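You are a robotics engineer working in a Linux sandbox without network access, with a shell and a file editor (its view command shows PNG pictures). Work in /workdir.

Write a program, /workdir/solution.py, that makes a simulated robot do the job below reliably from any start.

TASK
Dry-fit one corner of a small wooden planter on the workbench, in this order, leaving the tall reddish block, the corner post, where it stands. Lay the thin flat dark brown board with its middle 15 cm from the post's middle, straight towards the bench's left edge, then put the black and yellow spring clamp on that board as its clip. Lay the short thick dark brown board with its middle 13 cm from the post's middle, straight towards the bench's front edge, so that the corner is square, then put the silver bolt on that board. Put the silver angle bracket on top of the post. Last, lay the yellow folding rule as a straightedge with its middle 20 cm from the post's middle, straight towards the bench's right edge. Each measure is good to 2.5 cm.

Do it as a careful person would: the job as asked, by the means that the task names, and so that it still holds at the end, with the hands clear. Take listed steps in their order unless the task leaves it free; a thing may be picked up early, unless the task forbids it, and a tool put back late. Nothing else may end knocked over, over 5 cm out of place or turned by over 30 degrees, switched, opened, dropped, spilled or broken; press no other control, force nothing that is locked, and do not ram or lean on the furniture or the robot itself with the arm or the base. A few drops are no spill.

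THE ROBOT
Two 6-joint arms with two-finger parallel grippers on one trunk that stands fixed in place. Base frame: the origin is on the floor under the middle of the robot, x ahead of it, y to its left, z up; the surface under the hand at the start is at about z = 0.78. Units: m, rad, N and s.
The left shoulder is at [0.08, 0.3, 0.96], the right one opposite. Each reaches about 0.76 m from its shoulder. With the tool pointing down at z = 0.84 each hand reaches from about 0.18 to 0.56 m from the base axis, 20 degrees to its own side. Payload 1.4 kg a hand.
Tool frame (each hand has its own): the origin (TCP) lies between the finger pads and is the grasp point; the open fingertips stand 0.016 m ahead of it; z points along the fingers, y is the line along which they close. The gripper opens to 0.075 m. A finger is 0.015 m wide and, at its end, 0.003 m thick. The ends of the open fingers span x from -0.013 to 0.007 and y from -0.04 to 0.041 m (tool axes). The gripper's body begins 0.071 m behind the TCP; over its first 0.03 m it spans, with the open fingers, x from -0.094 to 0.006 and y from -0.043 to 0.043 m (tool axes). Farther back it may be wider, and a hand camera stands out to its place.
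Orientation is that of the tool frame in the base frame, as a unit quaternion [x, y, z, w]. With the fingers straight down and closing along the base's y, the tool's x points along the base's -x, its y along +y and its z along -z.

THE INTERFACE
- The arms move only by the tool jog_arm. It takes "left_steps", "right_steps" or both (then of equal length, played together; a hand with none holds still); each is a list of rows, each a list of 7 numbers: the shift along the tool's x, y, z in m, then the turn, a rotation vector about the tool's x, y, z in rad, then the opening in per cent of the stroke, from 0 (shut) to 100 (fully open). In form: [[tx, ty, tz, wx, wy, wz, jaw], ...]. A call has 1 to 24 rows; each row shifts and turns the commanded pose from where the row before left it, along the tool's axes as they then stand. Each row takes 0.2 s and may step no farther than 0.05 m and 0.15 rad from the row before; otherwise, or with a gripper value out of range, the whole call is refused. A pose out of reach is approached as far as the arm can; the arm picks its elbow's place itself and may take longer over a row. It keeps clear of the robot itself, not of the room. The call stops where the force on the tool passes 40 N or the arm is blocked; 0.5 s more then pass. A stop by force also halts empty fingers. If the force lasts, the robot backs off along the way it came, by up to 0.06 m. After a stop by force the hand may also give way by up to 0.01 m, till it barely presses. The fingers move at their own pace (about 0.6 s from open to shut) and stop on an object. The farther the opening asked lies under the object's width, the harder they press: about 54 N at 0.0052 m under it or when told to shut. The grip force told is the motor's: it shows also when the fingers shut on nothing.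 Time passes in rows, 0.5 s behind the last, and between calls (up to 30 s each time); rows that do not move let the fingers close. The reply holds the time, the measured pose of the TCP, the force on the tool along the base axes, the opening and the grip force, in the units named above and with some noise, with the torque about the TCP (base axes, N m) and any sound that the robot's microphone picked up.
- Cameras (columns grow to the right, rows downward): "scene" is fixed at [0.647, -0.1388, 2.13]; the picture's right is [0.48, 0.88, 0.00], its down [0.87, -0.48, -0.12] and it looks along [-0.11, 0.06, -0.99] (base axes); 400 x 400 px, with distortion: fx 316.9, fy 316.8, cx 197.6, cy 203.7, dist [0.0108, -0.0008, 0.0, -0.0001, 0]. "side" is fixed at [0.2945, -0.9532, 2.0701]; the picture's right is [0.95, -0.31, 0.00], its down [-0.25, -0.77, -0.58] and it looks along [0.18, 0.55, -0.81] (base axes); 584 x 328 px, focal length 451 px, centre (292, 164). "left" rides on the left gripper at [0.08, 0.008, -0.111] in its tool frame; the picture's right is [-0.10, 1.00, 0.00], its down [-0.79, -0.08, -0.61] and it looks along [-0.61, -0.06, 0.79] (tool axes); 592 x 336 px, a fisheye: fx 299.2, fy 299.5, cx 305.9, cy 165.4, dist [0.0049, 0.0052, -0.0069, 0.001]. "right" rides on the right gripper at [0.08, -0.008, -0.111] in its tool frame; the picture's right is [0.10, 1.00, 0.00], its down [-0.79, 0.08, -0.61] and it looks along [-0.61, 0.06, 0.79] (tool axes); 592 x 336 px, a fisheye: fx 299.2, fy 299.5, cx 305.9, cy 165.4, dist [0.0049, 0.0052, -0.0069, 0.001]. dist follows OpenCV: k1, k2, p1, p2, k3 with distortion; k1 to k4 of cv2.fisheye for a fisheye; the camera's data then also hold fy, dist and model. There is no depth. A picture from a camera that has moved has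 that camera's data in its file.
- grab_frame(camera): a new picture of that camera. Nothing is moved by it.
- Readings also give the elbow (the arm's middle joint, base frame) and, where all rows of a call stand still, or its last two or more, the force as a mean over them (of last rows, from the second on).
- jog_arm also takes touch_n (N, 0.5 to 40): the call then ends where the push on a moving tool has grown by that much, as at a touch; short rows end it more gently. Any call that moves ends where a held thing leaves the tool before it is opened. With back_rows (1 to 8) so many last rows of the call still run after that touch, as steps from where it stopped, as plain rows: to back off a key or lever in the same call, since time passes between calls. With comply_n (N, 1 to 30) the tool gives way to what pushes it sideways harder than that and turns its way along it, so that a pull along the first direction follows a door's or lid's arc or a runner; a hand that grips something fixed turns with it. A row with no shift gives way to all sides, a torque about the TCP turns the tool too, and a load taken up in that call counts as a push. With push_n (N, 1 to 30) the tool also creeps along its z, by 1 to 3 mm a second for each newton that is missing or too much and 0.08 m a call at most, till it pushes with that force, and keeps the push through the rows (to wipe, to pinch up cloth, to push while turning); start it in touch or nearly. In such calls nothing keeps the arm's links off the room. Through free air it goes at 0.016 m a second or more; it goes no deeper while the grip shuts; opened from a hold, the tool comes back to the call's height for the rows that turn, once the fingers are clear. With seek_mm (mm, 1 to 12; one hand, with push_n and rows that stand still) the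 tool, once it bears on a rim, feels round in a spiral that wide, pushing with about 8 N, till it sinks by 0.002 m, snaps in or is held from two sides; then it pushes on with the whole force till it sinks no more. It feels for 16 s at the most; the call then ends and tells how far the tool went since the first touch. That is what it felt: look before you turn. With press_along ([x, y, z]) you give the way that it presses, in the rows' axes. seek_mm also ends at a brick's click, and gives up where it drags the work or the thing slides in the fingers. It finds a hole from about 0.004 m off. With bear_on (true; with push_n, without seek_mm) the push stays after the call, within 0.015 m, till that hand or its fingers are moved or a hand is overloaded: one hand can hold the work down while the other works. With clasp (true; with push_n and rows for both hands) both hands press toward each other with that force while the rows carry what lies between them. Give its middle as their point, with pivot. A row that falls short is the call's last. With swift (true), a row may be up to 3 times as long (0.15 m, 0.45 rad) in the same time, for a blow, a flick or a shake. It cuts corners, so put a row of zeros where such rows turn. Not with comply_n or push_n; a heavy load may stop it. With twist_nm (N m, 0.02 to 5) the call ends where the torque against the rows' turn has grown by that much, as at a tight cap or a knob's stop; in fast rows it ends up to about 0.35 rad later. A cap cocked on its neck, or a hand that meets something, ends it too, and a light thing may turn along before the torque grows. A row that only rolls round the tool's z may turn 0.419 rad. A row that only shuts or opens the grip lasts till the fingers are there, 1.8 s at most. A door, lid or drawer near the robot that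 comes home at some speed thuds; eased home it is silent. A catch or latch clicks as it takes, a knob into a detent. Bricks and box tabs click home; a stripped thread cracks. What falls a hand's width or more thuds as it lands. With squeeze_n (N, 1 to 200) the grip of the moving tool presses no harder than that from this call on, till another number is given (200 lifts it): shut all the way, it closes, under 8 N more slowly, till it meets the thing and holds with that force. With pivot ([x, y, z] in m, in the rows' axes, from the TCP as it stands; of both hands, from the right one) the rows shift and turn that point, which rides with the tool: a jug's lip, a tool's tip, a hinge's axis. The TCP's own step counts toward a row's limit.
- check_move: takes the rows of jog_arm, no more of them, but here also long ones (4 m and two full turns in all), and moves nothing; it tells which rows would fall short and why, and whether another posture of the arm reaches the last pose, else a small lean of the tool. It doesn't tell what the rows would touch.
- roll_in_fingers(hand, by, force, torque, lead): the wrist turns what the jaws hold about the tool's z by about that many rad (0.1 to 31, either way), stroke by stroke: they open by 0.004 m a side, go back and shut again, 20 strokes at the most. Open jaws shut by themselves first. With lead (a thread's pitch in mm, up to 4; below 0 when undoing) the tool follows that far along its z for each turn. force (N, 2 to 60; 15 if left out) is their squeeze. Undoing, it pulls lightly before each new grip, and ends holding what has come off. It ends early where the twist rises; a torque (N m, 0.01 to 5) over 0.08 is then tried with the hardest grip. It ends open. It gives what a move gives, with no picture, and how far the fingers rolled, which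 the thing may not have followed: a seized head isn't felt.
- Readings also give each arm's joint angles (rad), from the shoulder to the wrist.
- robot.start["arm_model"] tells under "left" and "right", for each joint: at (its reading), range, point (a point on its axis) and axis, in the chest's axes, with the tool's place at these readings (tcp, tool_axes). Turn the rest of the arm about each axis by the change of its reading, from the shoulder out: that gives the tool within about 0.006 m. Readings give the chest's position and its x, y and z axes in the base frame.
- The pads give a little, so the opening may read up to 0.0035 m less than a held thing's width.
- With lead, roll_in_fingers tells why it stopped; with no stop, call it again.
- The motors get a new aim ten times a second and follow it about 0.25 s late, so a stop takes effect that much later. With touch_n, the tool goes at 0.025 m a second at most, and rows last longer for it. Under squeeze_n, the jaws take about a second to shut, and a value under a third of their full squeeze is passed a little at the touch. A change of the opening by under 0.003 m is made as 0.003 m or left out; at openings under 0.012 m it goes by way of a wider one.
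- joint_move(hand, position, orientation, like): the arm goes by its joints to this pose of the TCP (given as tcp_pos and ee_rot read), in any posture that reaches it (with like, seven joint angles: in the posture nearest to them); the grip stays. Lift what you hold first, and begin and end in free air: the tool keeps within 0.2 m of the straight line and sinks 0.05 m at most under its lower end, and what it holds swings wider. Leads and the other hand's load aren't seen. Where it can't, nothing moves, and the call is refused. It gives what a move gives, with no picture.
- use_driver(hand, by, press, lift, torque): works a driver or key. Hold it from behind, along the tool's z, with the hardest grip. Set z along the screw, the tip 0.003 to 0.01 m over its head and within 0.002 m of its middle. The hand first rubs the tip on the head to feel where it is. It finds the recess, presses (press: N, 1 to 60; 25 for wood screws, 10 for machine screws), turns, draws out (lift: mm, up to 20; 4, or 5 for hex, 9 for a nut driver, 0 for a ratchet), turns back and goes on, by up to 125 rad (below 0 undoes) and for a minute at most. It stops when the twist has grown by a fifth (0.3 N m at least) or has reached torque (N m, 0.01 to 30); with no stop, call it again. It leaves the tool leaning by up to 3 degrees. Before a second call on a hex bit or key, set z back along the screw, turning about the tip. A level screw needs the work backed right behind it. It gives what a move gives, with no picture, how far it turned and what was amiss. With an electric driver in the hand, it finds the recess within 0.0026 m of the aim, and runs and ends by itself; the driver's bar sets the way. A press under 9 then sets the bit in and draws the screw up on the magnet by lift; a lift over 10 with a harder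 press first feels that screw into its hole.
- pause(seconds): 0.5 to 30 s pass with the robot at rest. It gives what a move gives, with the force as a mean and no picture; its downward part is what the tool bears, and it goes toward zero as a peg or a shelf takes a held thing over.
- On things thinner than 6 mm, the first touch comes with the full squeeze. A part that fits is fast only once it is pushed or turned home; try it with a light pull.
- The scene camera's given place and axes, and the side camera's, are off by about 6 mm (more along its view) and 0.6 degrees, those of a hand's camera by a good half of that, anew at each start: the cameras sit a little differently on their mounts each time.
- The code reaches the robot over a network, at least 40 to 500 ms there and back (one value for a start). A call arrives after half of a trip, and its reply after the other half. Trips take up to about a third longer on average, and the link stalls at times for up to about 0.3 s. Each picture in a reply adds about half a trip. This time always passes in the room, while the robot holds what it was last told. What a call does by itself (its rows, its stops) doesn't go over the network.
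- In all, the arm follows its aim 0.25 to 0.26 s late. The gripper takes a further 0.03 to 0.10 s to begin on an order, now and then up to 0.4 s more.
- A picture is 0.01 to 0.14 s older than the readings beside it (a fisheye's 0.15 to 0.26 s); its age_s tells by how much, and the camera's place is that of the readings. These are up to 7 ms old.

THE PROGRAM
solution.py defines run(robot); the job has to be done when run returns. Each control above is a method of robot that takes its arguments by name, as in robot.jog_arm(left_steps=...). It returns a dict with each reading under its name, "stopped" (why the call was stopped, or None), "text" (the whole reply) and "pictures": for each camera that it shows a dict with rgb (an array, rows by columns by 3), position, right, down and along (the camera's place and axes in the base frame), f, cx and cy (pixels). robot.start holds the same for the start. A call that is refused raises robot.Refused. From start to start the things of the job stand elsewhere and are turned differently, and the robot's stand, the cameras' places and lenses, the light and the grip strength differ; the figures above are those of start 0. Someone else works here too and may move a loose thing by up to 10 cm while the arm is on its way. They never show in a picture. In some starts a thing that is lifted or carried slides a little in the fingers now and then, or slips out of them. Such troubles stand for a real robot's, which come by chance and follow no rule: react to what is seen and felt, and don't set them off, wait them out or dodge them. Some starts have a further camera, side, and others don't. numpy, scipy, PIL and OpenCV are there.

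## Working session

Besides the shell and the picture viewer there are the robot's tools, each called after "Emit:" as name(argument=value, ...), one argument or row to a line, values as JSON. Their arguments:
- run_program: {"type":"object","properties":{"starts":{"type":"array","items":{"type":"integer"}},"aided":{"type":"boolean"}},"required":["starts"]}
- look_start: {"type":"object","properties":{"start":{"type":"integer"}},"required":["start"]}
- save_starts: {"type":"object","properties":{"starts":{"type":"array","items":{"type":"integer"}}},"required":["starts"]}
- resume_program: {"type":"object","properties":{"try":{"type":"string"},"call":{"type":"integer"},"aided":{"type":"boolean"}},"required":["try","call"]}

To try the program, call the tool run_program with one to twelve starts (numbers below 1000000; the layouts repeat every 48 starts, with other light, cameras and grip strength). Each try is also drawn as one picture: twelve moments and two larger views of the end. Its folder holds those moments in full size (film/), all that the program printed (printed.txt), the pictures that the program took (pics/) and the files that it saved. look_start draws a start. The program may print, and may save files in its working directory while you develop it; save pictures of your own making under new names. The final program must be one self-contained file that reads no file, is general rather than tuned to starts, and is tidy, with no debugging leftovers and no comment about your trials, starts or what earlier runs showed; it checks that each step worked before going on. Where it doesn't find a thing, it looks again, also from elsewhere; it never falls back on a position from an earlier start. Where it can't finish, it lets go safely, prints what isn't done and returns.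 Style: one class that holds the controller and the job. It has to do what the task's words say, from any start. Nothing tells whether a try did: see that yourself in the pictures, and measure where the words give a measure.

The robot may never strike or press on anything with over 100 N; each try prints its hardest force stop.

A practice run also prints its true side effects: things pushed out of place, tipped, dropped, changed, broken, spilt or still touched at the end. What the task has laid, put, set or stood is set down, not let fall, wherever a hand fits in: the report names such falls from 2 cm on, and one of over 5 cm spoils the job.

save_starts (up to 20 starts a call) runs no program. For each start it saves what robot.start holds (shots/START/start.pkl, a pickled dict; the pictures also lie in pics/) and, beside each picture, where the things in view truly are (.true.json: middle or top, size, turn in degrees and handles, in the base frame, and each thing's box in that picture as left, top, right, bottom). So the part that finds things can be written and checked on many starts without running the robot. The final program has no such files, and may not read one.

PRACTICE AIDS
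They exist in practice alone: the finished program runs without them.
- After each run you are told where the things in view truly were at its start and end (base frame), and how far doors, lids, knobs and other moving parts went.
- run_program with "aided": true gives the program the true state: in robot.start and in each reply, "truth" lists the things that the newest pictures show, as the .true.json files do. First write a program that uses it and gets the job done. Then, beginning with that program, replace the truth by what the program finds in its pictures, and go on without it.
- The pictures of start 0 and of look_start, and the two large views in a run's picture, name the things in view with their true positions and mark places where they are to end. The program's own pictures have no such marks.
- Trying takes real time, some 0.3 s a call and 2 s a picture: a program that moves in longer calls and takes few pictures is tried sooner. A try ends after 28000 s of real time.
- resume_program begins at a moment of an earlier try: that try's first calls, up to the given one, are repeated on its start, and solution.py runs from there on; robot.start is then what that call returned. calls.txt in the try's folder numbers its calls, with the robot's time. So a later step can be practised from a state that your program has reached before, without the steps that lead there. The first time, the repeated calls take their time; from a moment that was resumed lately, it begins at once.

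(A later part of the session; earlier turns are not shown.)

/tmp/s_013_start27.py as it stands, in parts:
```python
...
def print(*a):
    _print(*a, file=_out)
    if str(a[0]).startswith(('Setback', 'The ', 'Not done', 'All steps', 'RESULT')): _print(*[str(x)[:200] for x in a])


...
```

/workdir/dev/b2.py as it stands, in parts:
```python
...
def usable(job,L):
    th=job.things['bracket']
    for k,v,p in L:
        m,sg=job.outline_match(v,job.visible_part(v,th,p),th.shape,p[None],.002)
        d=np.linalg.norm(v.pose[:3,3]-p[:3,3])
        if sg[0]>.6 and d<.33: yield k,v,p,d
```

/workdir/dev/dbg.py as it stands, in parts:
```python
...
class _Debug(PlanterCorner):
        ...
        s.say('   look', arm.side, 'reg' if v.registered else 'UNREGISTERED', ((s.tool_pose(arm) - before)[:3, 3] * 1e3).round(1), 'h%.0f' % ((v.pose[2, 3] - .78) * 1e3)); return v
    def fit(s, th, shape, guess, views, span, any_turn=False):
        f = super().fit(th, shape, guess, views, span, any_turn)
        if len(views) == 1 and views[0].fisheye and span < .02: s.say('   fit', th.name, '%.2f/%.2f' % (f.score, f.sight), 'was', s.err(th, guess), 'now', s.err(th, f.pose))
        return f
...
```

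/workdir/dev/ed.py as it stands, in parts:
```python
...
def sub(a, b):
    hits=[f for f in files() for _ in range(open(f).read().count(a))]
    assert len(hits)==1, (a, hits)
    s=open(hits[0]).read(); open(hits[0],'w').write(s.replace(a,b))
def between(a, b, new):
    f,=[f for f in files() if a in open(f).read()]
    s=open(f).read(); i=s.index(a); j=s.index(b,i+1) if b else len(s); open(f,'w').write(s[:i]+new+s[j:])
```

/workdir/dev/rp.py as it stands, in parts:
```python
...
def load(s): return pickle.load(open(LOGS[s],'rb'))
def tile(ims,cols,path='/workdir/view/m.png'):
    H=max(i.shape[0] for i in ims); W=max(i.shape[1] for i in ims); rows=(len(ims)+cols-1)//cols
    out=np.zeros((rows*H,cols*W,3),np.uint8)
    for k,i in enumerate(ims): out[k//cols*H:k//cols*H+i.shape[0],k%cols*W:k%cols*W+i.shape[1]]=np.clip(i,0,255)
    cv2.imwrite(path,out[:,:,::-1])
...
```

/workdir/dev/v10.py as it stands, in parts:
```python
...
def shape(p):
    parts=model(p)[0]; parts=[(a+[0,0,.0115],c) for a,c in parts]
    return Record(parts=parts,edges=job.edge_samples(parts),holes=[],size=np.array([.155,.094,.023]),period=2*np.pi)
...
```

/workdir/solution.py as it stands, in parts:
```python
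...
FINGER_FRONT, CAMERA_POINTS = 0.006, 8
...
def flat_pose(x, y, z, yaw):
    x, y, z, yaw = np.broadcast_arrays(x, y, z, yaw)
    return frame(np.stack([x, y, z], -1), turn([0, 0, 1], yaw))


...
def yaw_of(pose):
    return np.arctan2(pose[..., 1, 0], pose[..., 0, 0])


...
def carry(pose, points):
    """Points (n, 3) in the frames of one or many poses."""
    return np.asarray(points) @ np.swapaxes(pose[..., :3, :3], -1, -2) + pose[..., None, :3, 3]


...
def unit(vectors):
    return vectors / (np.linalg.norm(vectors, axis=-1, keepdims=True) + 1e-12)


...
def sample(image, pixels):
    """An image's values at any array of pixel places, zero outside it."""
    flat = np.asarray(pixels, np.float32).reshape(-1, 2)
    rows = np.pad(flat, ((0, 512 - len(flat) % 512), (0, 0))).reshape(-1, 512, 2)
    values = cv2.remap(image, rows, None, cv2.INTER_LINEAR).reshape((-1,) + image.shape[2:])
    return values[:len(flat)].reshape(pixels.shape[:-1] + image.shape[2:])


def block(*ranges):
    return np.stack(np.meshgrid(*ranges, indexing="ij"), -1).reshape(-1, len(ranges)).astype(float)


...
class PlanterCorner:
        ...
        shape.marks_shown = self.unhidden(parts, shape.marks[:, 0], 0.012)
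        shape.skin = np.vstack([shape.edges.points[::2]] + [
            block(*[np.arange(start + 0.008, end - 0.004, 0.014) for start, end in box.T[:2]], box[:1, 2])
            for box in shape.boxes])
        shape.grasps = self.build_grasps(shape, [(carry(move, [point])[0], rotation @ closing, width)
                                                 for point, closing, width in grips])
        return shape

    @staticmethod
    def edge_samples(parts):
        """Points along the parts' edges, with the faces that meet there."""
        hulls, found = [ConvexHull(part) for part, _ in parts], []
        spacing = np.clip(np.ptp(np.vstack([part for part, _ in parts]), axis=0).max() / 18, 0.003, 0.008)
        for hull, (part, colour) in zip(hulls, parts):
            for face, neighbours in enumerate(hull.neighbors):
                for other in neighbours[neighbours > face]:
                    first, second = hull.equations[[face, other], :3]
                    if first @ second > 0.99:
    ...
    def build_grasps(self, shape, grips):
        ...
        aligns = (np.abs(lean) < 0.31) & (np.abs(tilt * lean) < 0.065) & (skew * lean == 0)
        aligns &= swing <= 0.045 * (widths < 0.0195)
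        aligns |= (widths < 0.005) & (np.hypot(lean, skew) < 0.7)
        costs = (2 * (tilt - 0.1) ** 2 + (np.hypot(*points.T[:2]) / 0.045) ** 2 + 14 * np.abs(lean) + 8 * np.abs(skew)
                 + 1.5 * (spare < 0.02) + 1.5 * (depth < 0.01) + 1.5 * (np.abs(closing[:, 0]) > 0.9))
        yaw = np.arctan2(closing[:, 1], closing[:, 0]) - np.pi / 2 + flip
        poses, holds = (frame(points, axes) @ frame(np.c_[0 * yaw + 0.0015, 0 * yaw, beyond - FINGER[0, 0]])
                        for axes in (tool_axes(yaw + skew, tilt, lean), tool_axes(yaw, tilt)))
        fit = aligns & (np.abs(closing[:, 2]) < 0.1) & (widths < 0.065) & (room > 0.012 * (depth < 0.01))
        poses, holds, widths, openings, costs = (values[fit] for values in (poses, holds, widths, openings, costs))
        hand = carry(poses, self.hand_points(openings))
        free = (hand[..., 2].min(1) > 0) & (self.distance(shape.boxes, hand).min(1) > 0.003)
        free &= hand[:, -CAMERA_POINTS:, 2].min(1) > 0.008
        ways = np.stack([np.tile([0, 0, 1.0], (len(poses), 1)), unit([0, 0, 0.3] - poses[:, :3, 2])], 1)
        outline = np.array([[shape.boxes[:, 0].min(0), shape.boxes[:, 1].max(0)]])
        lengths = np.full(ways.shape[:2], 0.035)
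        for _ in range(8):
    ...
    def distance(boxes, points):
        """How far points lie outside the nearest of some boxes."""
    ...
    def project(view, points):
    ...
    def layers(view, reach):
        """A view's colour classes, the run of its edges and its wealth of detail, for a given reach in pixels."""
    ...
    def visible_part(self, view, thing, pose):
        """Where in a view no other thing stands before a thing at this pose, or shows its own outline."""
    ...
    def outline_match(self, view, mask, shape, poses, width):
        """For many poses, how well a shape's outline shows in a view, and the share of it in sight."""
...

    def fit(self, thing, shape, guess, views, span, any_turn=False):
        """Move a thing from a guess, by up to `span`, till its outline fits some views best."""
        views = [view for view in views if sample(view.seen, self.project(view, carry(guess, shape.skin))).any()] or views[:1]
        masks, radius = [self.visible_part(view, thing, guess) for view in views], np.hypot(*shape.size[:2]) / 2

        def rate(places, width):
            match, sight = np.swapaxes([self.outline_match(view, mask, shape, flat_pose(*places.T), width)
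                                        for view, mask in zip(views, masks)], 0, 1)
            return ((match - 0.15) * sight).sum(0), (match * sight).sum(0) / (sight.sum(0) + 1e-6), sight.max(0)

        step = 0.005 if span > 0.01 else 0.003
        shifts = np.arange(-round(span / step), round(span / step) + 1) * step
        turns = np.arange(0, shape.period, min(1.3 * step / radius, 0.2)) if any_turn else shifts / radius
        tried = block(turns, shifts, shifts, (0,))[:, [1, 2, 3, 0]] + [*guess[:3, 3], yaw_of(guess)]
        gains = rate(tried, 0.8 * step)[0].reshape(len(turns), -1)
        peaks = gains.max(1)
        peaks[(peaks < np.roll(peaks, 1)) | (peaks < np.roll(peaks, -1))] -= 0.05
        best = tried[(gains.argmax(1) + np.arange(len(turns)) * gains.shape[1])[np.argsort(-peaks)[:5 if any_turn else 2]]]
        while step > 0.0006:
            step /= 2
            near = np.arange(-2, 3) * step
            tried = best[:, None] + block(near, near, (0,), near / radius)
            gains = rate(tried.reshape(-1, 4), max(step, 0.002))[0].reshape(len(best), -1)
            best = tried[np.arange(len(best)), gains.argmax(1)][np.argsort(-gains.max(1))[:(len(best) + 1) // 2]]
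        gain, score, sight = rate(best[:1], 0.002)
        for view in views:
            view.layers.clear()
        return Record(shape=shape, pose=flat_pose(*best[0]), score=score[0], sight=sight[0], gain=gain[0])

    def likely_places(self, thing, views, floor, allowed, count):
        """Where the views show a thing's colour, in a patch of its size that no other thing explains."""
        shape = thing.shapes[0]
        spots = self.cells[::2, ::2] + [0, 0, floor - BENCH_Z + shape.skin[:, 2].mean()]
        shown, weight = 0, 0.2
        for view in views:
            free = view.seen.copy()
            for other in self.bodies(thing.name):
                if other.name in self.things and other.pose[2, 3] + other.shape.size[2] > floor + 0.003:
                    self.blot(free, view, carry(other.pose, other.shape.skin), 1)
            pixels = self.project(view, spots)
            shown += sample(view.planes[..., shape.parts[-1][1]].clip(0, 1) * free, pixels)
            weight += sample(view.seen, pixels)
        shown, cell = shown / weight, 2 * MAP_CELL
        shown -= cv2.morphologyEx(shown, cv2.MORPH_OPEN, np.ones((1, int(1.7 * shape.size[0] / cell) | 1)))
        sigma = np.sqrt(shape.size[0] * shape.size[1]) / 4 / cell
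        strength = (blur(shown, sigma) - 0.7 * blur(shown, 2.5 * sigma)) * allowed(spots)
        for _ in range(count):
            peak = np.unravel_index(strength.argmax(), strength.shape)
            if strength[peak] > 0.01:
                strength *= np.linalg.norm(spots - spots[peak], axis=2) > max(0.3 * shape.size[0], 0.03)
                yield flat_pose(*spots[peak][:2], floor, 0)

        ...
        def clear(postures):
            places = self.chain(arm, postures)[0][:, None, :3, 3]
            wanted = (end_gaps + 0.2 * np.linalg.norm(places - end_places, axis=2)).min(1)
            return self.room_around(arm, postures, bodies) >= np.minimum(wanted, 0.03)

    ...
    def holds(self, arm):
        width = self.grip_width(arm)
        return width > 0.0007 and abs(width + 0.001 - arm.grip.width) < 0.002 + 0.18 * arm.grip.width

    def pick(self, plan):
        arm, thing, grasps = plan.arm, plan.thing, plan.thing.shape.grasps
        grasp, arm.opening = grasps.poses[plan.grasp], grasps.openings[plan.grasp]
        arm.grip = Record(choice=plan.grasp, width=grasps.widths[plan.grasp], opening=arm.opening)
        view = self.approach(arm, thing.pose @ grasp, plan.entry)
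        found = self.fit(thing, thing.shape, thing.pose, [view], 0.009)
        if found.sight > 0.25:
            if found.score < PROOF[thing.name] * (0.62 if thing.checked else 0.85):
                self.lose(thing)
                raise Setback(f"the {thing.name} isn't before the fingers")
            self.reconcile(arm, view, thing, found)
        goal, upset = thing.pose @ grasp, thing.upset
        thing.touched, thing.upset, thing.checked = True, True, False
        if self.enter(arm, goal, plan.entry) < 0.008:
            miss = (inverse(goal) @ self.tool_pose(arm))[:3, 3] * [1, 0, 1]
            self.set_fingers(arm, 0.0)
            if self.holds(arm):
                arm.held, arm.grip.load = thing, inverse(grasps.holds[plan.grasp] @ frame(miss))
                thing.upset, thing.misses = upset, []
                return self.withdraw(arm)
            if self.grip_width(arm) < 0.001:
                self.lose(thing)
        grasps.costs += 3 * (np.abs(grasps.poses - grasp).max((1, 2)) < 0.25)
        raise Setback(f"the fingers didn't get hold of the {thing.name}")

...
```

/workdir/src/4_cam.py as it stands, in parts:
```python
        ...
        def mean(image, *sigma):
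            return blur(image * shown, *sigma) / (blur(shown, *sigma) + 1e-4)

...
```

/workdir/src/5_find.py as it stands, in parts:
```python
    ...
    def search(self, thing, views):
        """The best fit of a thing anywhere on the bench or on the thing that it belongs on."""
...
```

View /workdir/runs/016_start14/film.png

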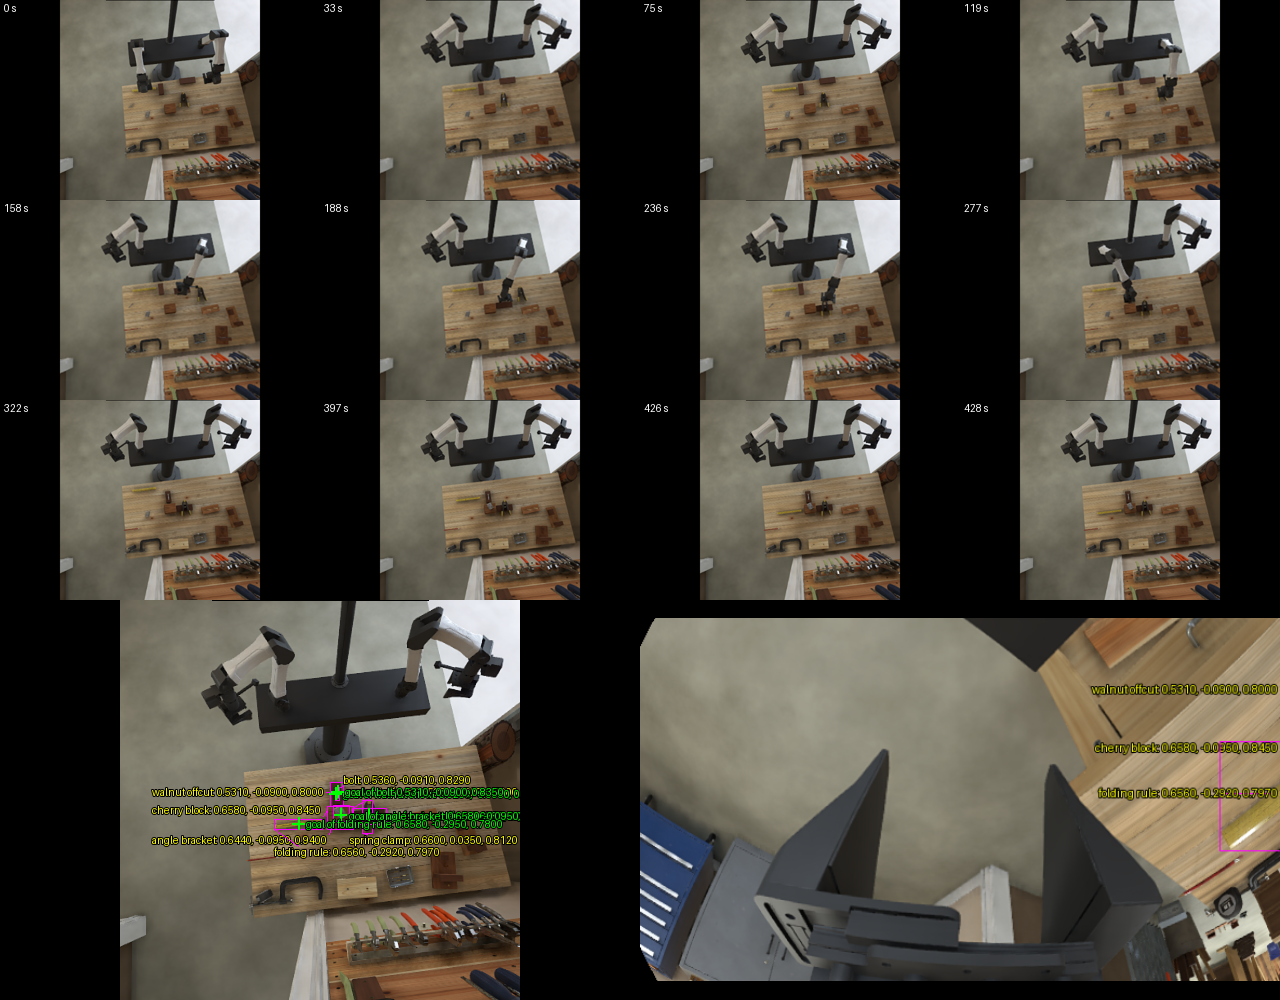

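Emit:
run_program(
  starts=[18,19,20,21,26],
  aided=true,
)

```text
start 18: the program ran to its end; ended at 530 s after 226 calls; force stops 0; side effects: none; picture: runs/017_start18/film.png
truly, at the start (base frame, m): walnut offcut middle [0.444, 0.055, 0.79], turned -90.0 degrees; workbench top top [0.66, 0.11, 0.78], turned -90.0 degrees; spring clamp middle [0.527, 0.154, 0.792], turned 98.0 degrees; walnut offcut middle [0.369, -0.178, 0.8], turned 0.0 degrees; bolt middle [0.539, -0.386, 0.789], turned 81.0 degrees; angle bracket middle [0.686, -0.155, 0.81], turned 140.0 degrees; cherry block middle [0.585, -0.127, 0.845], turned -90.0 degrees; folding rule middle [0.501, -0.343, 0.797], turned -90.0 degrees; left bench drawer middle [0.525, 0.372, 0.645], slid to 0.0 (shut 0.0, open 0.36); right bench drawer middle [0.525, -0.153, 0.645], slid to 0.0 (shut 0.0, open 0.36); wood screw middle [0.702, 0.352, 0.809], turned -48.0 degrees; peg holder middle [0.696, 0.42, 0.826], turned -85.0 degrees; wood screw middle [0.69, 0.488, 0.809], turned -85.0 degrees; pencil middle [0.751, -0.43, 0.784], turned -90.0 degrees
truly, at the end (base frame, m): walnut offcut middle [0.583, 0.023, 0.79], turned -90.0 degrees; workbench top top [0.66, 0.11, 0.78], turned -90.0 degrees; spring clamp middle [0.579, 0.011, 0.813], turned 170.0 degrees; walnut offcut middle [0.452, -0.128, 0.8], turned 180.0 degrees; bolt middle [0.457, -0.132, 0.829], turned 164.0 degrees; angle bracket middle [0.587, -0.121, 0.94], turned 101.0 degrees; cherry block middle [0.584, -0.127, 0.845], turned -91.0 degrees; folding rule middle [0.576, -0.327, 0.797], turned 90.0 degrees
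truly, parts that move: left bench drawer slides from 0 (shut) to 360 (open) mm: 0 at the start, 0 to 0 on the way, 0 at the end; right bench drawer slides from 0 (shut) to 360 (open) mm: 0 at the start, 0 to 0 on the way, 0 at the end; clamp screw turns from 0 (shut) to 360 (open) degrees: -0 at the start, -0 to -0 on the way, -0 at the end; clamp pad slides from -18 (shut) to 120 (open) mm: -0 at the start, -0 to -0 on the way, -0 at the end
All steps are done and measured.
RESULT post 1 | thin  -1,0,0d,h20 clamp -4,-12,z23 thick -2,-1,0d,h40 bolt 5,-4,z29 brack 3,6,z95 rule -8,0,0d,h34

start 19: the program ran to its end; ended at 368 s after 184 calls; force stops 0; side effects: none; picture: runs/017_start19/film.png
truly, at the start (base frame, m): walnut offcut middle [0.306, 0.186, 0.79], turned -90.0 degrees; workbench top top [0.61, 0.11, 0.78], turned -90.0 degrees; spring clamp middle [0.538, 0.154, 0.792], turned -172.0 degrees; walnut offcut middle [0.349, -0.205, 0.8], turned 0.0 degrees; bolt middle [0.472, -0.34, 0.789], turned -168.0 degrees; angle bracket middle [0.636, -0.203, 0.81], turned -92.0 degrees; cherry block middle [0.554, -0.034, 0.845], turned -90.0 degrees; folding rule middle [0.338, -0.368, 0.797], turned -90.0 degrees; wood screw middle [0.606, 0.3, 0.809], turned -48.0 degrees; peg holder middle [0.6, 0.368, 0.826], turned -85.0 degrees; wood screw middle [0.594, 0.436, 0.809], turned -85.0 degrees; left bench drawer middle [0.475, 0.372, 0.645], slid to 0.0 (shut 0.0, open 0.36); right bench drawer middle [0.475, -0.153, 0.645], slid to 0.0 (shut 0.0, open 0.36); pencil middle [0.701, -0.43, 0.784], turned -90.0 degrees; wood screw middle [0.629, 0.584, 0.809], turned -47.0 degrees; clamp holder middle [0.7, 0.573, 0.825], turned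 -84.0 degrees
truly, at the end (base frame, m): walnut offcut middle [0.555, 0.12, 0.79], turned -91.0 degrees; workbench top top [0.61, 0.11, 0.78], turned -90.0 degrees; spring clamp middle [0.553, 0.108, 0.812], turned 179.0 degrees; walnut offcut middle [0.423, -0.033, 0.8], turned 0.0 degrees; bolt middle [0.419, -0.033, 0.829], turned 178.0 degrees; angle bracket middle [0.56, -0.032, 0.94], turned -59.0 degrees; cherry block middle [0.554, -0.034, 0.845], turned -90.0 degrees; folding rule middle [0.55, -0.24, 0.797], turned 89.0 degrees
truly, parts that move: left bench drawer slides from 0 (shut) to 360 (open) mm: 0 at the start, 0 to 0 on the way, 0 at the end; right bench drawer slides from 0 (shut) to 360 (open) mm: 0 at the start, 0 to 0 on the way, 0 at the end; clamp screw turns from 0 (shut) to 360 (open) degrees: -0 at the start, -0 to -0 on the way, -0 at the end; clamp pad slides from -18 (shut) to 120 (open) mm: -0 at the start, -0 to -0 on the way, -0 at the end
All steps are done and measured.
RESULT post 0 | thin  1,4,-1d,h20 clamp -2,-12,z22 thick -1,1,0d,h40 bolt -4,0,z29 brack 6,2,z95 rule -4,-6,-1d,h34

start 20: the program ran to its end; ended at 500 s after 215 calls; force stops 0; side effects: none; picture: runs/017_start20/film.png
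truly, at the start (base frame, m): walnut offcut middle [0.388, 0.135, 0.79], turned -90.0 degrees; workbench top top [0.66, 0.16, 0.78], turned -90.0 degrees; spring clamp middle [0.572, 0.123, 0.792], turned -112.0 degrees; walnut offcut middle [0.353, -0.177, 0.8], turned 0.0 degrees; bolt middle [0.455, -0.158, 0.789], turned 104.0 degrees; angle bracket middle [0.538, -0.191, 0.81], turned -126.0 degrees; cherry block middle [0.516, -0.028, 0.845], turned -90.0 degrees; folding rule middle [0.378, -0.355, 0.797], turned -90.0 degrees; peg holder middle [0.65, 0.407, 0.826], turned -85.0 degrees; left bench drawer middle [0.525, 0.422, 0.645], slid to 0.0 (shut 0.0, open 0.36); wood screw middle [0.644, 0.475, 0.809], turned -85.0 degrees; right bench drawer middle [0.525, -0.103, 0.645], slid to 0.0 (shut 0.0, open 0.36); pencil middle [0.751, -0.38, 0.784], turned -90.0 degrees; wood screw middle [0.679, 0.623, 0.809], turned -47.0 degrees
truly, at the end (base frame, m): walnut offcut middle [0.514, 0.126, 0.79], turned -88.0 degrees; workbench top top [0.66, 0.16, 0.78], turned -90.0 degrees; spring clamp middle [0.511, 0.137, 0.812], turned 3.0 degrees; walnut offcut middle [0.385, -0.03, 0.8], turned 1.0 degrees; bolt middle [0.382, -0.028, 0.829], turned -180.0 degrees; angle bracket middle [0.515, -0.02, 0.94], turned -65.0 degrees; cherry block middle [0.516, -0.028, 0.845], turned -90.0 degrees; folding rule middle [0.517, -0.23, 0.797], turned 90.0 degrees
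truly, parts that move: left bench drawer slides from 0 (shut) to 360 (open) mm: 0 at the start, 0 to 0 on the way, 0 at the end; right bench drawer slides from 0 (shut) to 360 (open) mm: 0 at the start, 0 to 0 on the way, 0 at the end; clamp pad slides from -18 (shut) to 120 (open) mm: -0 at the start, -0 to -0 on the way, -0 at the end
Setback (stop at call 159)
Setback: stopped in row 1 (right hand): the held thing left the tool; the commanded pose is now the measured one
All steps are done and measured.
RESULT post 0 | thin  -2,4,2d,h20 clamp -3,11,z22 thick -1,-2,1d,h40 bolt -3,2,z29 brack -1,8,z95 rule 1,-2,0d,h34

start 21: the program ran to its end; ended at 505 s after 235 calls; force stops 0; side effects: none; picture: runs/017_start21/film.png
truly, at the start (base frame, m): walnut offcut middle [0.353, 0.021, 0.79], turned -90.0 degrees; workbench top top [0.66, 0.11, 0.78], turned -90.0 degrees; spring clamp middle [0.555, 0.208, 0.792], turned 37.0 degrees; walnut offcut middle [0.466, -0.187, 0.8], turned 0.0 degrees; bolt middle [0.632, -0.35, 0.789], turned -45.0 degrees; angle bracket middle [0.594, -0.101, 0.81], turned 42.0 degrees; cherry block middle [0.597, 0.051, 0.845], turned -90.0 degrees; folding rule middle [0.404, -0.374, 0.797], turned -90.0 degrees; wood screw middle [0.656, 0.325, 0.809], turned -48.0 degrees; left bench drawer middle [0.525, 0.372, 0.645], slid to 0.0 (shut 0.0, open 0.36); peg holder middle [0.65, 0.393, 0.826], turned -85.0 degrees; wood screw middle [0.644, 0.461, 0.809], turned -85.0 degrees; right bench drawer middle [0.525, -0.153, 0.645], slid to 0.0 (shut 0.0, open 0.36); pencil middle [0.751, -0.43, 0.784], turned -90.0 degrees; wood screw middle [0.679, 0.609, 0.809], turned -47.0 degrees
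truly, at the end (base frame, m): walnut offcut middle [0.594, 0.204, 0.79], turned -90.0 degrees; workbench top top [0.66, 0.11, 0.78], turned -90.0 degrees; spring clamp middle [0.597, 0.216, 0.812], turned 1.0 degrees; walnut offcut middle [0.464, 0.051, 0.8], turned 1.0 degrees; bolt middle [0.466, 0.051, 0.829], turned 1.0 degrees; angle bracket middle [0.604, 0.059, 0.94], turned 39.0 degrees; cherry block middle [0.597, 0.051, 0.845], turned -90.0 degrees; folding rule middle [0.594, -0.147, 0.797], turned 91.0 degrees
truly, parts that move: left bench drawer slides from 0 (shut) to 360 (open) mm: 0 at the start, 0 to 0 on the way, 0 at the end; right bench drawer slides from 0 (shut) to 360 (open) mm: 0 at the start, 0 to 0 on the way, 0 at the end; clamp pad slides from -18 (shut) to 120 (open) mm: -0 at the start, -0 to -0 on the way, -0 at the end; clamp screw turns from 0 (shut) to 360 (open) degrees: -0 at the start, -0 to -0 on the way, -0 at the end
Setback (stop at call 165)
Setback: stopped in row 5 (right hand): the held thing left the tool; the commanded pose is now the measured one
All steps are done and measured.
RESULT post 0 | thin  -3,3,0d,h20 clamp 3,12,z22 thick -3,0,1d,h40 bolt 2,0,z29 brack 7,8,z95 rule -3,2,1d,h34

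start 26: the program ran to its end; ended at 450 s after 226 calls; force stops 0; side effects: none; picture: runs/017_start26/film.png
truly, at the start (base frame, m): walnut offcut middle [0.367, 0.129, 0.79], turned -90.0 degrees; workbench top top [0.66, 0.11, 0.78], turned -90.0 degrees; spring clamp middle [0.48, 0.215, 0.792], turned 118.0 degrees; walnut offcut middle [0.402, -0.074, 0.8], turned 0.0 degrees; bolt middle [0.575, -0.362, 0.789], turned -35.0 degrees; angle bracket middle [0.658, -0.141, 0.81], turned 151.0 degrees; cherry block middle [0.513, 0.021, 0.845], turned -90.0 degrees; folding rule middle [0.498, -0.354, 0.797], turned -90.0 degrees; peg holder middle [0.65, 0.377, 0.826], turned -85.0 degrees; left bench drawer middle [0.525, 0.372, 0.645], slid to 0.0 (shut 0.0, open 0.36); right bench drawer middle [0.525, -0.153, 0.645], slid to 0.0 (shut 0.0, open 0.36); pencil middle [0.751, -0.43, 0.784], turned -90.0 degrees; wood screw middle [0.679, 0.593, 0.809], turned -47.0 degrees
truly, at the end (base frame, m): walnut offcut middle [0.513, 0.172, 0.79], turned -91.0 degrees; workbench top top [0.66, 0.11, 0.78], turned -90.0 degrees; spring clamp middle [0.51, 0.158, 0.812], turned 180.0 degrees; walnut offcut middle [0.382, 0.026, 0.8], turned -180.0 degrees; bolt middle [0.38, 0.028, 0.829], turned -1.0 degrees; angle bracket middle [0.518, 0.039, 0.94], turned 121.0 degrees; cherry block middle [0.513, 0.021, 0.845], turned -90.0 degrees; folding rule middle [0.513, -0.179, 0.797], turned 90.0 degrees
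truly, parts that move: left bench drawer slides from 0 (shut) to 360 (open) mm: 0 at the start, 0 to 0 on the way, 0 at the end; right bench drawer slides from 0 (shut) to 360 (open) mm: 0 at the start, 0 to 0 on the way, 0 at the end; clamp pad slides from -18 (shut) to 120 (open) mm: -0 at the start, -0 to -0 on the way, -0 at the end; clamp screw turns from 0 (shut) to 360 (open) degrees: -0 at the start, -0 to -0 on the way, -0 at the end
Setback: the fingers didn't get hold of the bracket
All steps are done and measured.
RESULT post 0 | thin  0,1,-1d,h20 clamp -3,-14,z22 thick -1,5,0d,h40 bolt -2,2,z29 brack 5,18,z95 rule 0,0,0d,h34
```

```bash
cd /workdir; grep -n -B14 -A22 "didn't get hold" runs/017_start26/log.txt | cut -c1-200; echo ------; grep -n -B12 -A16 "stop at call" runs/017_start20/log.txt | cut -c1-200; echo -----;  grep -n -B6 -A16 "stop at call" runs/017_start21/log.txt | cut -c1-200
```

```text
148-[158 317s]    inspect bolt 1 0.90/0.94 (1 -2 1d)
149-[158 317s]    adopt bolt 0.90/0.94 (1 -2 1d)
150-[161 323s]    track thick board change 0.061 score 0.66/0.99
151-[161 323s]    rival thick board 0.66 (-0 -1 0d)
152-[161 323s]    track bolt change 0.379 score 0.63/1.00
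153-[161 323s]    rival bolt 0.71 (-1 -0 1d)
154-[161 323s] survey thin *(1 -2 1d) post*(5 9 1d) thick*(-0 -1 1d) rule*(0 1 0d) clamp*(-0 -2 -0d) brack*(-1 1 -0d) bolt*(1 -2 1d)
155-[161 323s] PICK bracket right w40 open74 tilt54 slant0 cost5.6 at [ 0.686 -0.145  0.815] entry [0.    0.    0.035]
156-[164 332s]    look right reg [-4.  -0.7  0.8] h70
157-[164 332s]    fit bracket 0.80/0.61 was (-1 1 -0d) now (-1 11 -13d)
158-[164 332s]    reconciled (-0 6 -13d) tool [ 0.  -0.1  0. ]
159-[165 335s]       glide [-18.9  -7.1   2.5] F [-5. -2.  2.] w74.2
160-[166 338s]       feel  [-10.9  -5.4   4.4] F [-5. -2.  2.] w74.2
161-[167 340s]       feel  [-19.6  -8.1 -12.3] F [-3. -1.  0.] w74.2
162:Setback: the fingers didn't get hold of the bracket
163-[169 343s]       glide [-17.8  -6.4   7.1] F [-1. -1.  1.] w74.2
164-[170 345s]       glide [-27.  -11.9 -22. ] F [ 7.  3. -3.] w74.2
165-[174 351s]    track bracket change 0.039 score 0.29/1.00
166-[174 351s]    rival bracket 0.47 (-1 1 1d)
167-[174 351s]    adopt bracket 0.47/1.00 (-1 1 1d)
168-[174 351s] survey thin *(1 -2 1d) post*(5 9 1d) thick*(-0 -1 1d) rule*(0 1 0d) clamp*(-0 -2 -0d) brack(-1 1 1d) bolt*(1 -2 1d)
169-[177 363s]    look right reg [-0.5 -1.7 -0.1] h140
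170-[177 363s]    inspect bracket 1 0.96/0.93 (-0 2 -0d)
171-[177 363s]    adopt bracket 0.96/0.93 (-0 2 -0d)
172-[177 363s] PICK bracket right w3 open37 tilt54 slant0 cost6.4 at [ 0.685 -0.148  0.821] entry [-0.023 -0.039  0.05 ]
173-[180 369s]    look right reg [-0.8 -0.5  0.2] h98
174-[180 369s]    fit bracket 0.57/0.79 was (-0 2 -0d) now (1 1 2d)
175-[180 369s]    reconciled (0 1 2d) tool [-0.  0.  0.]
176-[181 370s]       glide [ 1.   0.1 -2. ] F [-13.   2.  -1.] w37.3
177-[182 374s]       feel  [-0.8  0.  -3.5] F [0. 0. 0.] w37.3
178-[183 375s]       feel  [ 1.3 -0.4  1.7] F [-14.  -1.   1.] w37.3
179-[184 376s]       fingers 0 -> 1.9 N 51.8 F [-4. -1. -0.]
180-[185 379s]       glide [ -4.6  -1.9 -11.7] F [-8.  2. -1.] w1.9
181-[186 380s]       glide [1.6 0.7 3.2] F [-3.  1. -2.] w1.9
182-[186 380s] PUT bracket [0.515 0.035 0.91 ] yaw121 exit [0.    0.    0.051]
183-[189 385s]    look right reg [-1.3 -5.8  2.2] h228
184-[190 386s]       glide [ 0.2  0.9 -3.2] F [-4. -4. -0.] w1.9
------
144-[151 354s]    track bolt change 0.472 score 0.60/1.00
145-[151 354s]    rival bolt 0.67 (1 1 2d)
146-[151 354s] survey thin *(1 -0 0d) post*(6 -11 0d) thick*(1 2 -0d) rule*(0 -0 -0d) clamp*(4 1 1d) brack*(-2 1 1d) bolt*(-3 1 1d)
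147-[151 354s] PICK bracket right w40 open74 tilt42 slant0 cost2.5 at [ 0.558 -0.179  0.815] entry [0.    0.    0.035]
148-[154 364s]    look right reg [-0.5  3.7  0.2] h100
149-[154 364s]    fit bracket 0.75/0.60 was (-2 1 1d) now (-4 -1 1d)
150-[154 364s]    reconciled (-3 -0 1d) tool [0. 0. 0.]
151-[155 366s]       glide [-1.  -0.9 -2.7] F [ 5.  1. -1.] w74.3
152-[156 368s]       feel  [-0.3  0.4  1. ] F [-3. -0.  3.] w74.3
153-[157 370s]       fingers 0 -> 39.3 N 50.7 F [1. 0. 2.]
154-[158 372s]       glide [ 0.2 -0.9 -0.2] F [ 1.  0. -3.] w38.8
155-[158 372s] PUT bracket [ 0.517 -0.042  0.91 ] yaw-150 exit [0.    0.    0.035]
156:Setback (stop at call 159)
157-   [159] STOP stopped in row 1 (right hand): the held thing left the tool; the commanded pose is now the measured one
158-Setback: stopped in row 1 (right hand): the held thing left the tool; the commanded pose is now the measured one
159-[162 378s]       fingers 74 -> 74.0 N 0.2 F [ 0.  0. -0.]
160-[163 380s]       glide [-0.8  0.1 -0.6] F [ 6.  1. -1.] w74.0
161-[166 384s]    adopt bracket 0.41/0.75 (-0 20 -170d)
162-[166 384s] survey thin *(1 -0 0d) post*(6 -11 0d) thick*(1 2 -0d) rule*(0 -0 -0d) clamp*(4 1 1d) brack(-0 20 -170d S4) bolt*(-3 1 1d)
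163-[169 398s]    look right reg [-0.7  1.6  1.1] h190
164-[169 398s]    inspect bracket 1 0.67/1.00 (-4 -1 179d S4)
165-[169 398s]    adopt bracket 0.67/1.00 (-4 -1 179d S4)
166-[169 398s] PICK bracket right w3 open40 tilt36 slant9 cost6.3 at [ 0.559 -0.168  0.821] entry [0.    0.    0.051]
167-[172 406s]    look right reg [ 0.6  2.1 -0.6] h132
168-[172 406s]    fit bracket 0.60/0.76 was (-4 -1 179d S1) now (-1 1 176d S1)
169-[172 406s]    reconciled (-2 0 176d S1) tool [-0. -0. -0.]
170-[173 408s]       glide [0.7 2.1 2.6] F [-5. -1.  0.] w39.9
171-[174 410s]       glide [-0.6 -2.  -0.3] F [-2. -0.  1.] w39.9
172-[175 412s]       feel  [-1.   1.7 -1.6] F [-1.  0.  2.] w39.9
-----
161-[161 354s]    look right reg [-0.3  0.8  0.6] h85
162-[161 354s]    fit bracket 0.55/0.95 was (-1 -0 -0d) now (-7 2 8d)
163-[161 354s]    reconciled (-6 2 8d) tool [ 0.1 -0.1  0. ]
164-[162 356s]       glide [1.7 0.2 1.4] F [-6.  0.  0.] w74.2
165-[163 358s]       feel  [-1.9  0.4 -1.1] F [-1. -1.  2.] w74.2
166-[164 360s]       fingers 0 -> 38.7 N 59.0 F [-0.  1.  2.]
167:Setback (stop at call 165)
168-   [165] STOP stopped in row 5 (right hand): the held thing left the tool; the commanded pose is now the measured one
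169-Setback: stopped in row 5 (right hand): the held thing left the tool; the commanded pose is now the measured one
170-[168 366s]       fingers 74 -> 74.2 N 0.0 F [1. 0. 1.]
171-[169 368s]       glide [ 0.6  1.6 -0.1] F [ 6.  0. -1.] w74.2
172-[172 373s]    adopt bracket 0.43/1.00 (-1 0 177d)
173-[172 373s] survey thin *(2 -3 1d) post*(1 -3 0d) thick*(0 0 0d) rule*(0 2 -0d) clamp*(1 -3 -1d) brack(-1 0 177d) bolt*(1 0 -2d)
174-[175 384s]    look right reg [-1.4  0.4  0.4] h173
175-[175 384s]    inspect bracket 1 0.66/1.00 (-3 3 3d)
176-[175 384s]    adopt bracket 0.66/1.00 (-3 3 3d)
177-[175 384s] PICK bracket right w40 open74 tilt48 slant0 cost2.9 at [ 0.559 -0.131  0.815] entry [0.    0.    0.035]
178-[178 391s]    look right reg [-0.7  1.3 -0. ] h86
179-[178 391s]    fit bracket 0.50/1.00 was (-3 3 3d) now (-5 -6 -5d)
180-[178 391s]    reconciled (-5 -5 -5d) tool [-0.1  0.3  0.2]
181-[179 393s]       glide [-0.8 -0.6 -0.8] F [-2. -1. -2.] w74.2
182-[180 395s]       feel  [0.2 0.1 0.7] F [-0. -1.  2.] w74.2
183-[181 397s]       fingers 0 -> 38.7 N 58.7 F [-1. -1.  3.]
```

```bash
cd /workdir; cat > /tmp/q1.py <<'E'
import pickle,numpy as np
st,calls=pickle.load(open('runs/017_start26/log.pkl','rb'))
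for i in range(161,171):
    n,k,o=calls[i]
    print(i+1,n,{a:(len(b) if isinstance(b,list) else b) for a,b in k.items()}, o.get('right_joint angles'), o.get('right_tcp_pos'))
    if n=='jog_arm': print('     ',[l for l in o['text'].split('\n') if not l.startswith(('left','right','chest','t:','truth'))][:4])
print(st['arm_model']['right']['range'])
E
OMP_NUM_THREADS=1 python /tmp/q1.py | cut -c1-420
cat > /tmp/q2.py <<'E'
import glob,re,numpy as np,collections
D=collections.defaultdict(list)
for f in glob.glob('runs/01[3-7]*/log.txt'):
    L=open(f).read().split('\n')
    for i,l in enumerate(L):
        m=re.search(r'fit (.+?) ([\d.]+)/([\d.]+) was \((\S+) (\S+) (\S+)d.*now \((\S+) (\S+) (\S+)d',l)
        if m:
            h=re.search(r'h(\d+)',L[i-1]); 
            D[m[1]].append([float(x) for x in m.groups()[1:]]+[float(h[1]) if h else 0, 'UNREG' in L[i-1]])
for n,v in D.items():
    v=np.array(v); ok=np.abs(v[:,4])<30; v=v[ok]
    print(n,len(v),'score min %.2f'%v[:,0].min(),'yaw was rms %.1f max %.0f now rms %.1f max %.0f'%(np.sqrt((v[:,4]**2).mean()),np.abs(v[:,4]).max(),np.sqrt((v[:,7]**2).mean()),np.abs(v[:,7]).max()),'pos was %.1f now %.1f max %.0f'%(np.hypot(v[:,2],v[:,3]).mean(),np.hypot(v[:,5],v[:,6]).mean(),np.hypot(v[:,5],v[:,6]).max()),'unreg',int(v[:,9].sum()))
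    if n=='bracket':
        for r in v[np.argsort(v[:,8])]: print('   h%.0f'%r[8],r[:8],'U' if r[9] else '')
E
python /tmp/q2.py
```

```text
162 jog_arm {'right_steps': 24} [0.363, 1.225, 0.0, 0.639, 0.581, 2.248, 0.571] [0.6815, -0.1551, 0.8449]
      []
163 pause {'seconds': 0.5} [0.365, 1.218, 0.0, 0.646, 0.583, 2.248, 0.571] [0.6804, -0.1551, 0.8468]
164 grab_frame {'camera': 'right'} None None
165 jog_arm {'right_steps': 13} [0.387, 1.377, 0.0, 0.295, 0.956, 2.402, 0.846] [0.6596, -0.1639, 0.8478]
      []
166 jog_arm {'right_steps': 11} [0.384, 1.443, 0.0, 0.298, 0.869, 2.4, 0.846] [0.6679, -0.1633, 0.8152]
      []
167 jog_arm {'right_steps': 7} [0.384, 1.468, 0.0, 0.293, 0.902, 2.393, 0.843] [0.6589, -0.165, 0.7989]
      []
168 pause {'seconds': 1.0} [0.384, 1.466, 0.0, 0.284, 0.911, 2.393, 0.841] [0.6591, -0.1647, 0.8021]
169 jog_arm {'right_steps': 7} [0.386, 1.381, 0.0, 0.269, 0.97, 2.396, 0.848] [0.661, -0.1637, 0.853]
      []
170 jog_arm {'right_steps': 4} [0.384, 1.391, 0.0, 0.344, 0.951, 2.398, 0.845] [0.6519, -0.1691, 0.8246]
      []
171 jog_arm {'right_steps': 24} [-1.033, -0.206, 0.0, 2.028, 1.248, 1.595, 0.052] [0.1566, -0.4659, 0.973]
      []
[[-2.58309, 3.01942], [-1.53589, 2.05949], [0.0, 0.0], [0.03491, 3.05433], [-1.53589, 1.53589], [0.03491, 3.10669], [-2.05949, 2.05949]]
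clamp 51 score min 0.45 yaw was rms 0.9 max 3 now rms 0.8 max 2 pos was 3.2 now 4.1 max 10 unreg 0
thin board 29 score min 0.32 yaw was rms 0.8 max 2 now rms 1.3 max 4 pos was 2.8 now 4.6 max 14 unreg 1
thick board 43 score min 0.34 yaw was rms 0.8 max 2 now rms 0.8 max 2 pos was 2.1 now 3.0 max 10 unreg 0
bolt 33 score min 0.26 yaw was rms 2.4 max 5 now rms 3.0 max 11 pos was 64.4 now 65.1 max 703 unreg 0
bracket 30 score min 0.36 yaw was rms 1.4 max 4 now rms 7.0 max 20 pos was 2.1 now 4.8 max 15 unreg 0
   h70 [  0.8    0.61  -1.     1.    -0.    -1.    11.   -13.  ] 
   h71 [ 0.6   0.74 -0.    2.    1.    3.    4.    6.  ] 
   h72 [  0.64   0.53  -0.    -0.     1.    -4.    11.   -17.  ] 
   h73 [ 1.16  0.52 -1.    0.   -1.   -3.    3.   -1.  ] 
   h73 [ 0.91  0.59  0.   -1.    1.   -1.    1.   -2.  ] 
   h85 [ 0.55  0.95 -1.   -0.   -0.   -7.    2.    8.  ] 
   h85 [  0.71   0.58  -5.    -0.     1.    -8.    13.   -20.  ] 
   h86 [ 0.78  0.55  2.   -1.    2.    0.    8.   -9.  ] 
   h86 [ 0.5  1.  -3.   3.   3.  -5.  -6.  -5. ] 
   h87 [ 0.72  1.   -3.    1.   -1.   -4.   -3.   -5.  ] 
   h90 [ 0.6   0.92 -2.    1.   -1.   -3.   -2.    0.  ] 
   h92 [ 0.44  0.57 -1.   -0.   -1.    2.    4.    2.  ] 
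   h94 [ 0.38  0.34  1.    1.    1.    2.   -1.    2.  ] 
   h94 [ 0.41  0.33  0.   -1.   -0.   -3.   -1.   -4.  ] 
   h98 [ 0.57  0.79 -0.    2.   -0.    1.    1.    2.  ] 
   h100 [ 0.85  0.53  1.    1.    1.   -1.   -1.   -3.  ] 
   h100 [ 0.75  0.6  -2.    1.    1.   -4.   -1.    1.  ] 
   h101 [ 0.66  0.83 -3.    1.    0.   -2.    2.   -0.  ] 
   h103 [  0.68   1.    -3.    -0.    -0.    -6.    -4.   -12.  ] 
   h106 [ 0.82  1.    1.    0.    1.    1.   -0.   -3.  ] 
   h108 [ 0.5   0.67 -2.   -1.   -2.    1.   -1.   10.  ] 
   h110 [ 0.36  0.47 -2.    2.    1.    1.    2.    3.  ] 
   h111 [ 0.6   0.82 -5.   -2.   -1.   -3.   -3.    4.  ] 
   h119 [ 0.62  0.94 -3.    0.   -1.   -4.    0.    1.  ] 
   h123 [0.59 0.56 1.   3.   4.   1.   5.   1.  ] 
   h126 [ 0.55  0.65 -0.   -1.   -1.   -3.    9.    6.  ] 
   h130 [ 0.67  0.97 -0.   -0.   -2.    1.    1.   -4.  ] 
   h134 [ 0.57  0.69 -1.   -0.   -1.   -0.   -2.    1.  ] 
   h142 [ 0.64  1.   -3.    0.   -2.   -3.   -3.   -3.  ] 
   h215 [ 0.6  1.  -2.   1.   1.  -0.   2.  -2. ] 
rule 31 score min 0.60 yaw was rms 0.5 max 1 now rms 0.6 max 1 pos was 4.6 now 9.8 max 26 unreg 0
```

```bash
cd /workdir; cat dev/m1.py dev/replay.py dev/build.sh dev/ed.py
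```

```text
from replay import *
import resource,time
for n in (3,29,31):
    pass
t0=time.time(); ns,job,calls=replay(sys.argv[1],int(sys.argv[2]),*sys.argv[3:]); print(resource.getrusage(0).ru_maxrss/1e3,'MB',time.time()-t0)
# from replay import replay; ns, job = replay('010_start16', 95): runs that try's own program on its logged replies, till it asks for call n+1
import pickle, sys, io, os, contextlib
class Stop(BaseException): pass
def replay(run, n, source=None, quiet=True):
    st, calls = pickle.load(open(f'/workdir/runs/{run}/log.pkl', 'rb'))
    src = open(source or f'/workdir/runs/{run}/solution.py').read().replace("open('log.txt', 'w')", "open('/tmp/replay_log.txt', 'w')")
    ns = {}; exec(compile(src, 'prog', 'exec'), ns)
    class R:
        Refused = RuntimeError; start = st; i = 0
        def __getattr__(s, name):
            def call(**k):
                if R.i >= n: raise Stop
                c = calls[R.i]; R.i += 1
                assert c[0] == name, (R.i, c[0], name)
                return c[2]
            return call
    job = ns['_Debug'](ns['_Log'](R()))
    try:
        job.run()
    except Stop: pass
    ns['_out'].flush()
    return ns, job, calls
#!/bin/bash
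cd /workdir; cat src/[0-9]_*.py > solution.py
[ "$1" = dbg ] && cat dev/dbg.py >> solution.py
python -m py_compile solution.py && wc -l solution.py
import glob
def files(): return sorted(glob.glob('/workdir/src/[0-9]_*.py'))
def sub(a, b):
    hits=[f for f in files() for _ in range(open(f).read().count(a))]
    assert len(hits)==1, (a, hits)
    s=open(hits[0]).read(); open(hits[0],'w').write(s.replace(a,b))
def between(a, b, new):
    f,=[f for f in files() if a in open(f).read()]
    s=open(f).read(); i=s.index(a); j=s.index(b,i+1) if b else len(s); open(f,'w').write(s[:i]+new+s[j:])
```

```bash
cd /workdir; PYTHONPATH=dev python - <<'E'
from ed import *
between('''    def fit(self, thing, shape, guess, views, span, any_turn=False):''','''    def likely_places(''','''    def fit(self, thing, shape, guess, views, span, any_turn=False, firmness=0.0):
        """Move a thing from a guess, by up to `span`, till its outline fits some views best.
        With firmness, it takes better proof to turn it away from the guess."""
        skin, radius = carry(guess, shape.skin), np.hypot(*shape.size[:2]) / 2
        views = [view for view in views if sample(view.seen, self.project(view, skin)).any()] or views[:1]
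        masks = [self.visible_part(view, thing, guess) for view in views]

        def rate(places, width):
            match, sight = np.swapaxes([self.outline_match(view, mask, shape, flat_pose(*places.T), width)
                                        for view, mask in zip(views, masks)], 0, 1)
            gain = ((match - 0.15) * sight).sum(0) - firmness * (places[:, 3] - yaw_of(guess)) ** 2
            return gain, (match * sight).sum(0) / (sight.sum(0) + 1e-6), sight.max(0)

        def best_of(groups, width):
            gains = np.array([rate(places, width)[0] for places in groups])
            return groups[np.arange(len(groups)), gains.argmax(1)], gains.max(1)

        step = 0.005 if span > 0.01 else 0.003
        shifts = np.arange(-round(span / step), round(span / step) + 1) * step
        turns = np.arange(0, shape.period, min(1.3 * step / radius, 0.2)) if any_turn else shifts / radius
        best = np.outer(turns, [0, 0, 0, 1]) + [*guess[:3, 3], yaw_of(guess)]
        best, gains = best_of(best[:, None] + block(shifts, shifts, (0,), (0,)), 0.8 * step)
        gains[(gains < np.roll(gains, 1)) | (gains < np.roll(gains, -1))] -= 0.05
        best = best[np.argsort(-gains)[:5 if any_turn else 2]]
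        while step > 0.0006:
            step /= 2
            near = np.arange(-2, 3) * step
            best, gains = best_of(best[:, None] + block(near, near, (0,), near / radius), max(step, 0.002))
            best = best[np.argsort(-gains)[:(len(best) + 1) // 2]]
        gain, score, sight = rate(best[:1], 0.002)
        for view in views:
            view.layers.clear()
        return Record(shape=shape, pose=flat_pose(*best[0]), score=score[0], sight=sight[0], gain=gain[0])

''')
sub('''        found = self.fit(thing, thing.shape, thing.pose, [view], 0.009)
        if found.sight''','''        found = self.fit(thing, thing.shape, thing.pose, [view], 0.009, firmness=8.0)
        if found.sight''')
between('''        fit = aligns & (np.abs(closing''','''    @staticmethod
    def hand_points''','''        usable = aligns & (np.abs(closing[:, 2]) < 0.1) & (widths < 0.065) & (room > 0.012 * (depth < 0.01))
        for k in np.flatnonzero(usable):
            hand = carry(poses[k], self.hand_points(openings[k]))
            usable[k] = True
''' if False else '''        usable = aligns & (np.abs(closing[:, 2]) < 0.1) & (widths < 0.065) & (room > 0.012 * (depth < 0.01))
        hand = carry(poses[usable], self.hand_points(openings[usable])).astype(np.float32)
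        free = (hand[..., 2].min(1) > 0) & (hand[:, -CAMERA_POINTS:, 2].min(1) > 0.008)
        free &= self.distance(shape.boxes, hand).min(1) > 0.003
        usable[usable] = free
        return Record(poses=poses[usable], holds=holds[usable], widths=widths[usable], openings=openings[usable],
                      costs=costs[usable], exits=self.exits_from(shape, poses[usable], hand[free]))

    def exits_from(self, shape, poses, hand):
        """For each grasp, the shifts straight up and back along the fingers that take the hand clear of the thing."""
        outline = np.array([[shape.boxes[:, 0].min(0), shape.boxes[:, 1].max(0)]])
        exits = []
        for ways in (np.tile([0, 0, 1.0], (len(poses), 1)), unit([0, 0, 0.3] - poses[:, :3, 2])):
            lengths = np.full((len(poses), 1), 0.035)
            for _ in range(8):
                lengths[self.distance(outline, hand + (ways * lengths)[:, None]).min(1) < 0.016] += 0.008
            exits.append(ways * lengths)
        return np.stack(exits, 1)

''')
E
sed -i 's/def fit(s, th, shape, guess, views, span, any_turn=False):/def fit(s, th, shape, guess, views, span, *a, **k):/; s/f = super().fit(th, shape, guess, views, span, any_turn)/f = super().fit(th, shape, guess, views, span, *a, **k)/' dev/dbg.py
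dev/build.sh dbg; cd dev; time OMP_NUM_THREADS=1 timeout 560 python m2.py 017_start26 190 /workdir/solution.py | head -24; diff <(head -100 /tmp/replay_log.txt | grep -v -E 'glide|feel') <(head -100 ../runs/017_start26/log.txt| grep -v -E 'glide|feel') | head -30; grep -A3 'PICK bracket' /tmp/replay_log.txt
```

```text
1714 solution.py
imports 85.99552
log 122.55232
diverged 146
run              own 203 total 219
prepare          own 203 total 219
sweep            own 193 total 219
search           own 126 total 219
best_fit         own 126 total 219
fit              own 126 total 219
__init__         own 110 total 110
build_shape      own 103 total 110
build_grasps     own 102 total 110
find_seat        own 75 total 92
exits_from       own 50 total 92
survey           own 38 total 57
attempt          own 36 total 84
work_on          own 36 total 68
inspect          own 36 total 68
settle_doubts    own 36 total 68
find_bench       own 35 total 55
pick             own 30 total 62
look             own 26 total 110
put              own 26 total 59
approach         own 26 total 59
real	2m6.193s
user	2m4.124s
sys	0m0.915s
```

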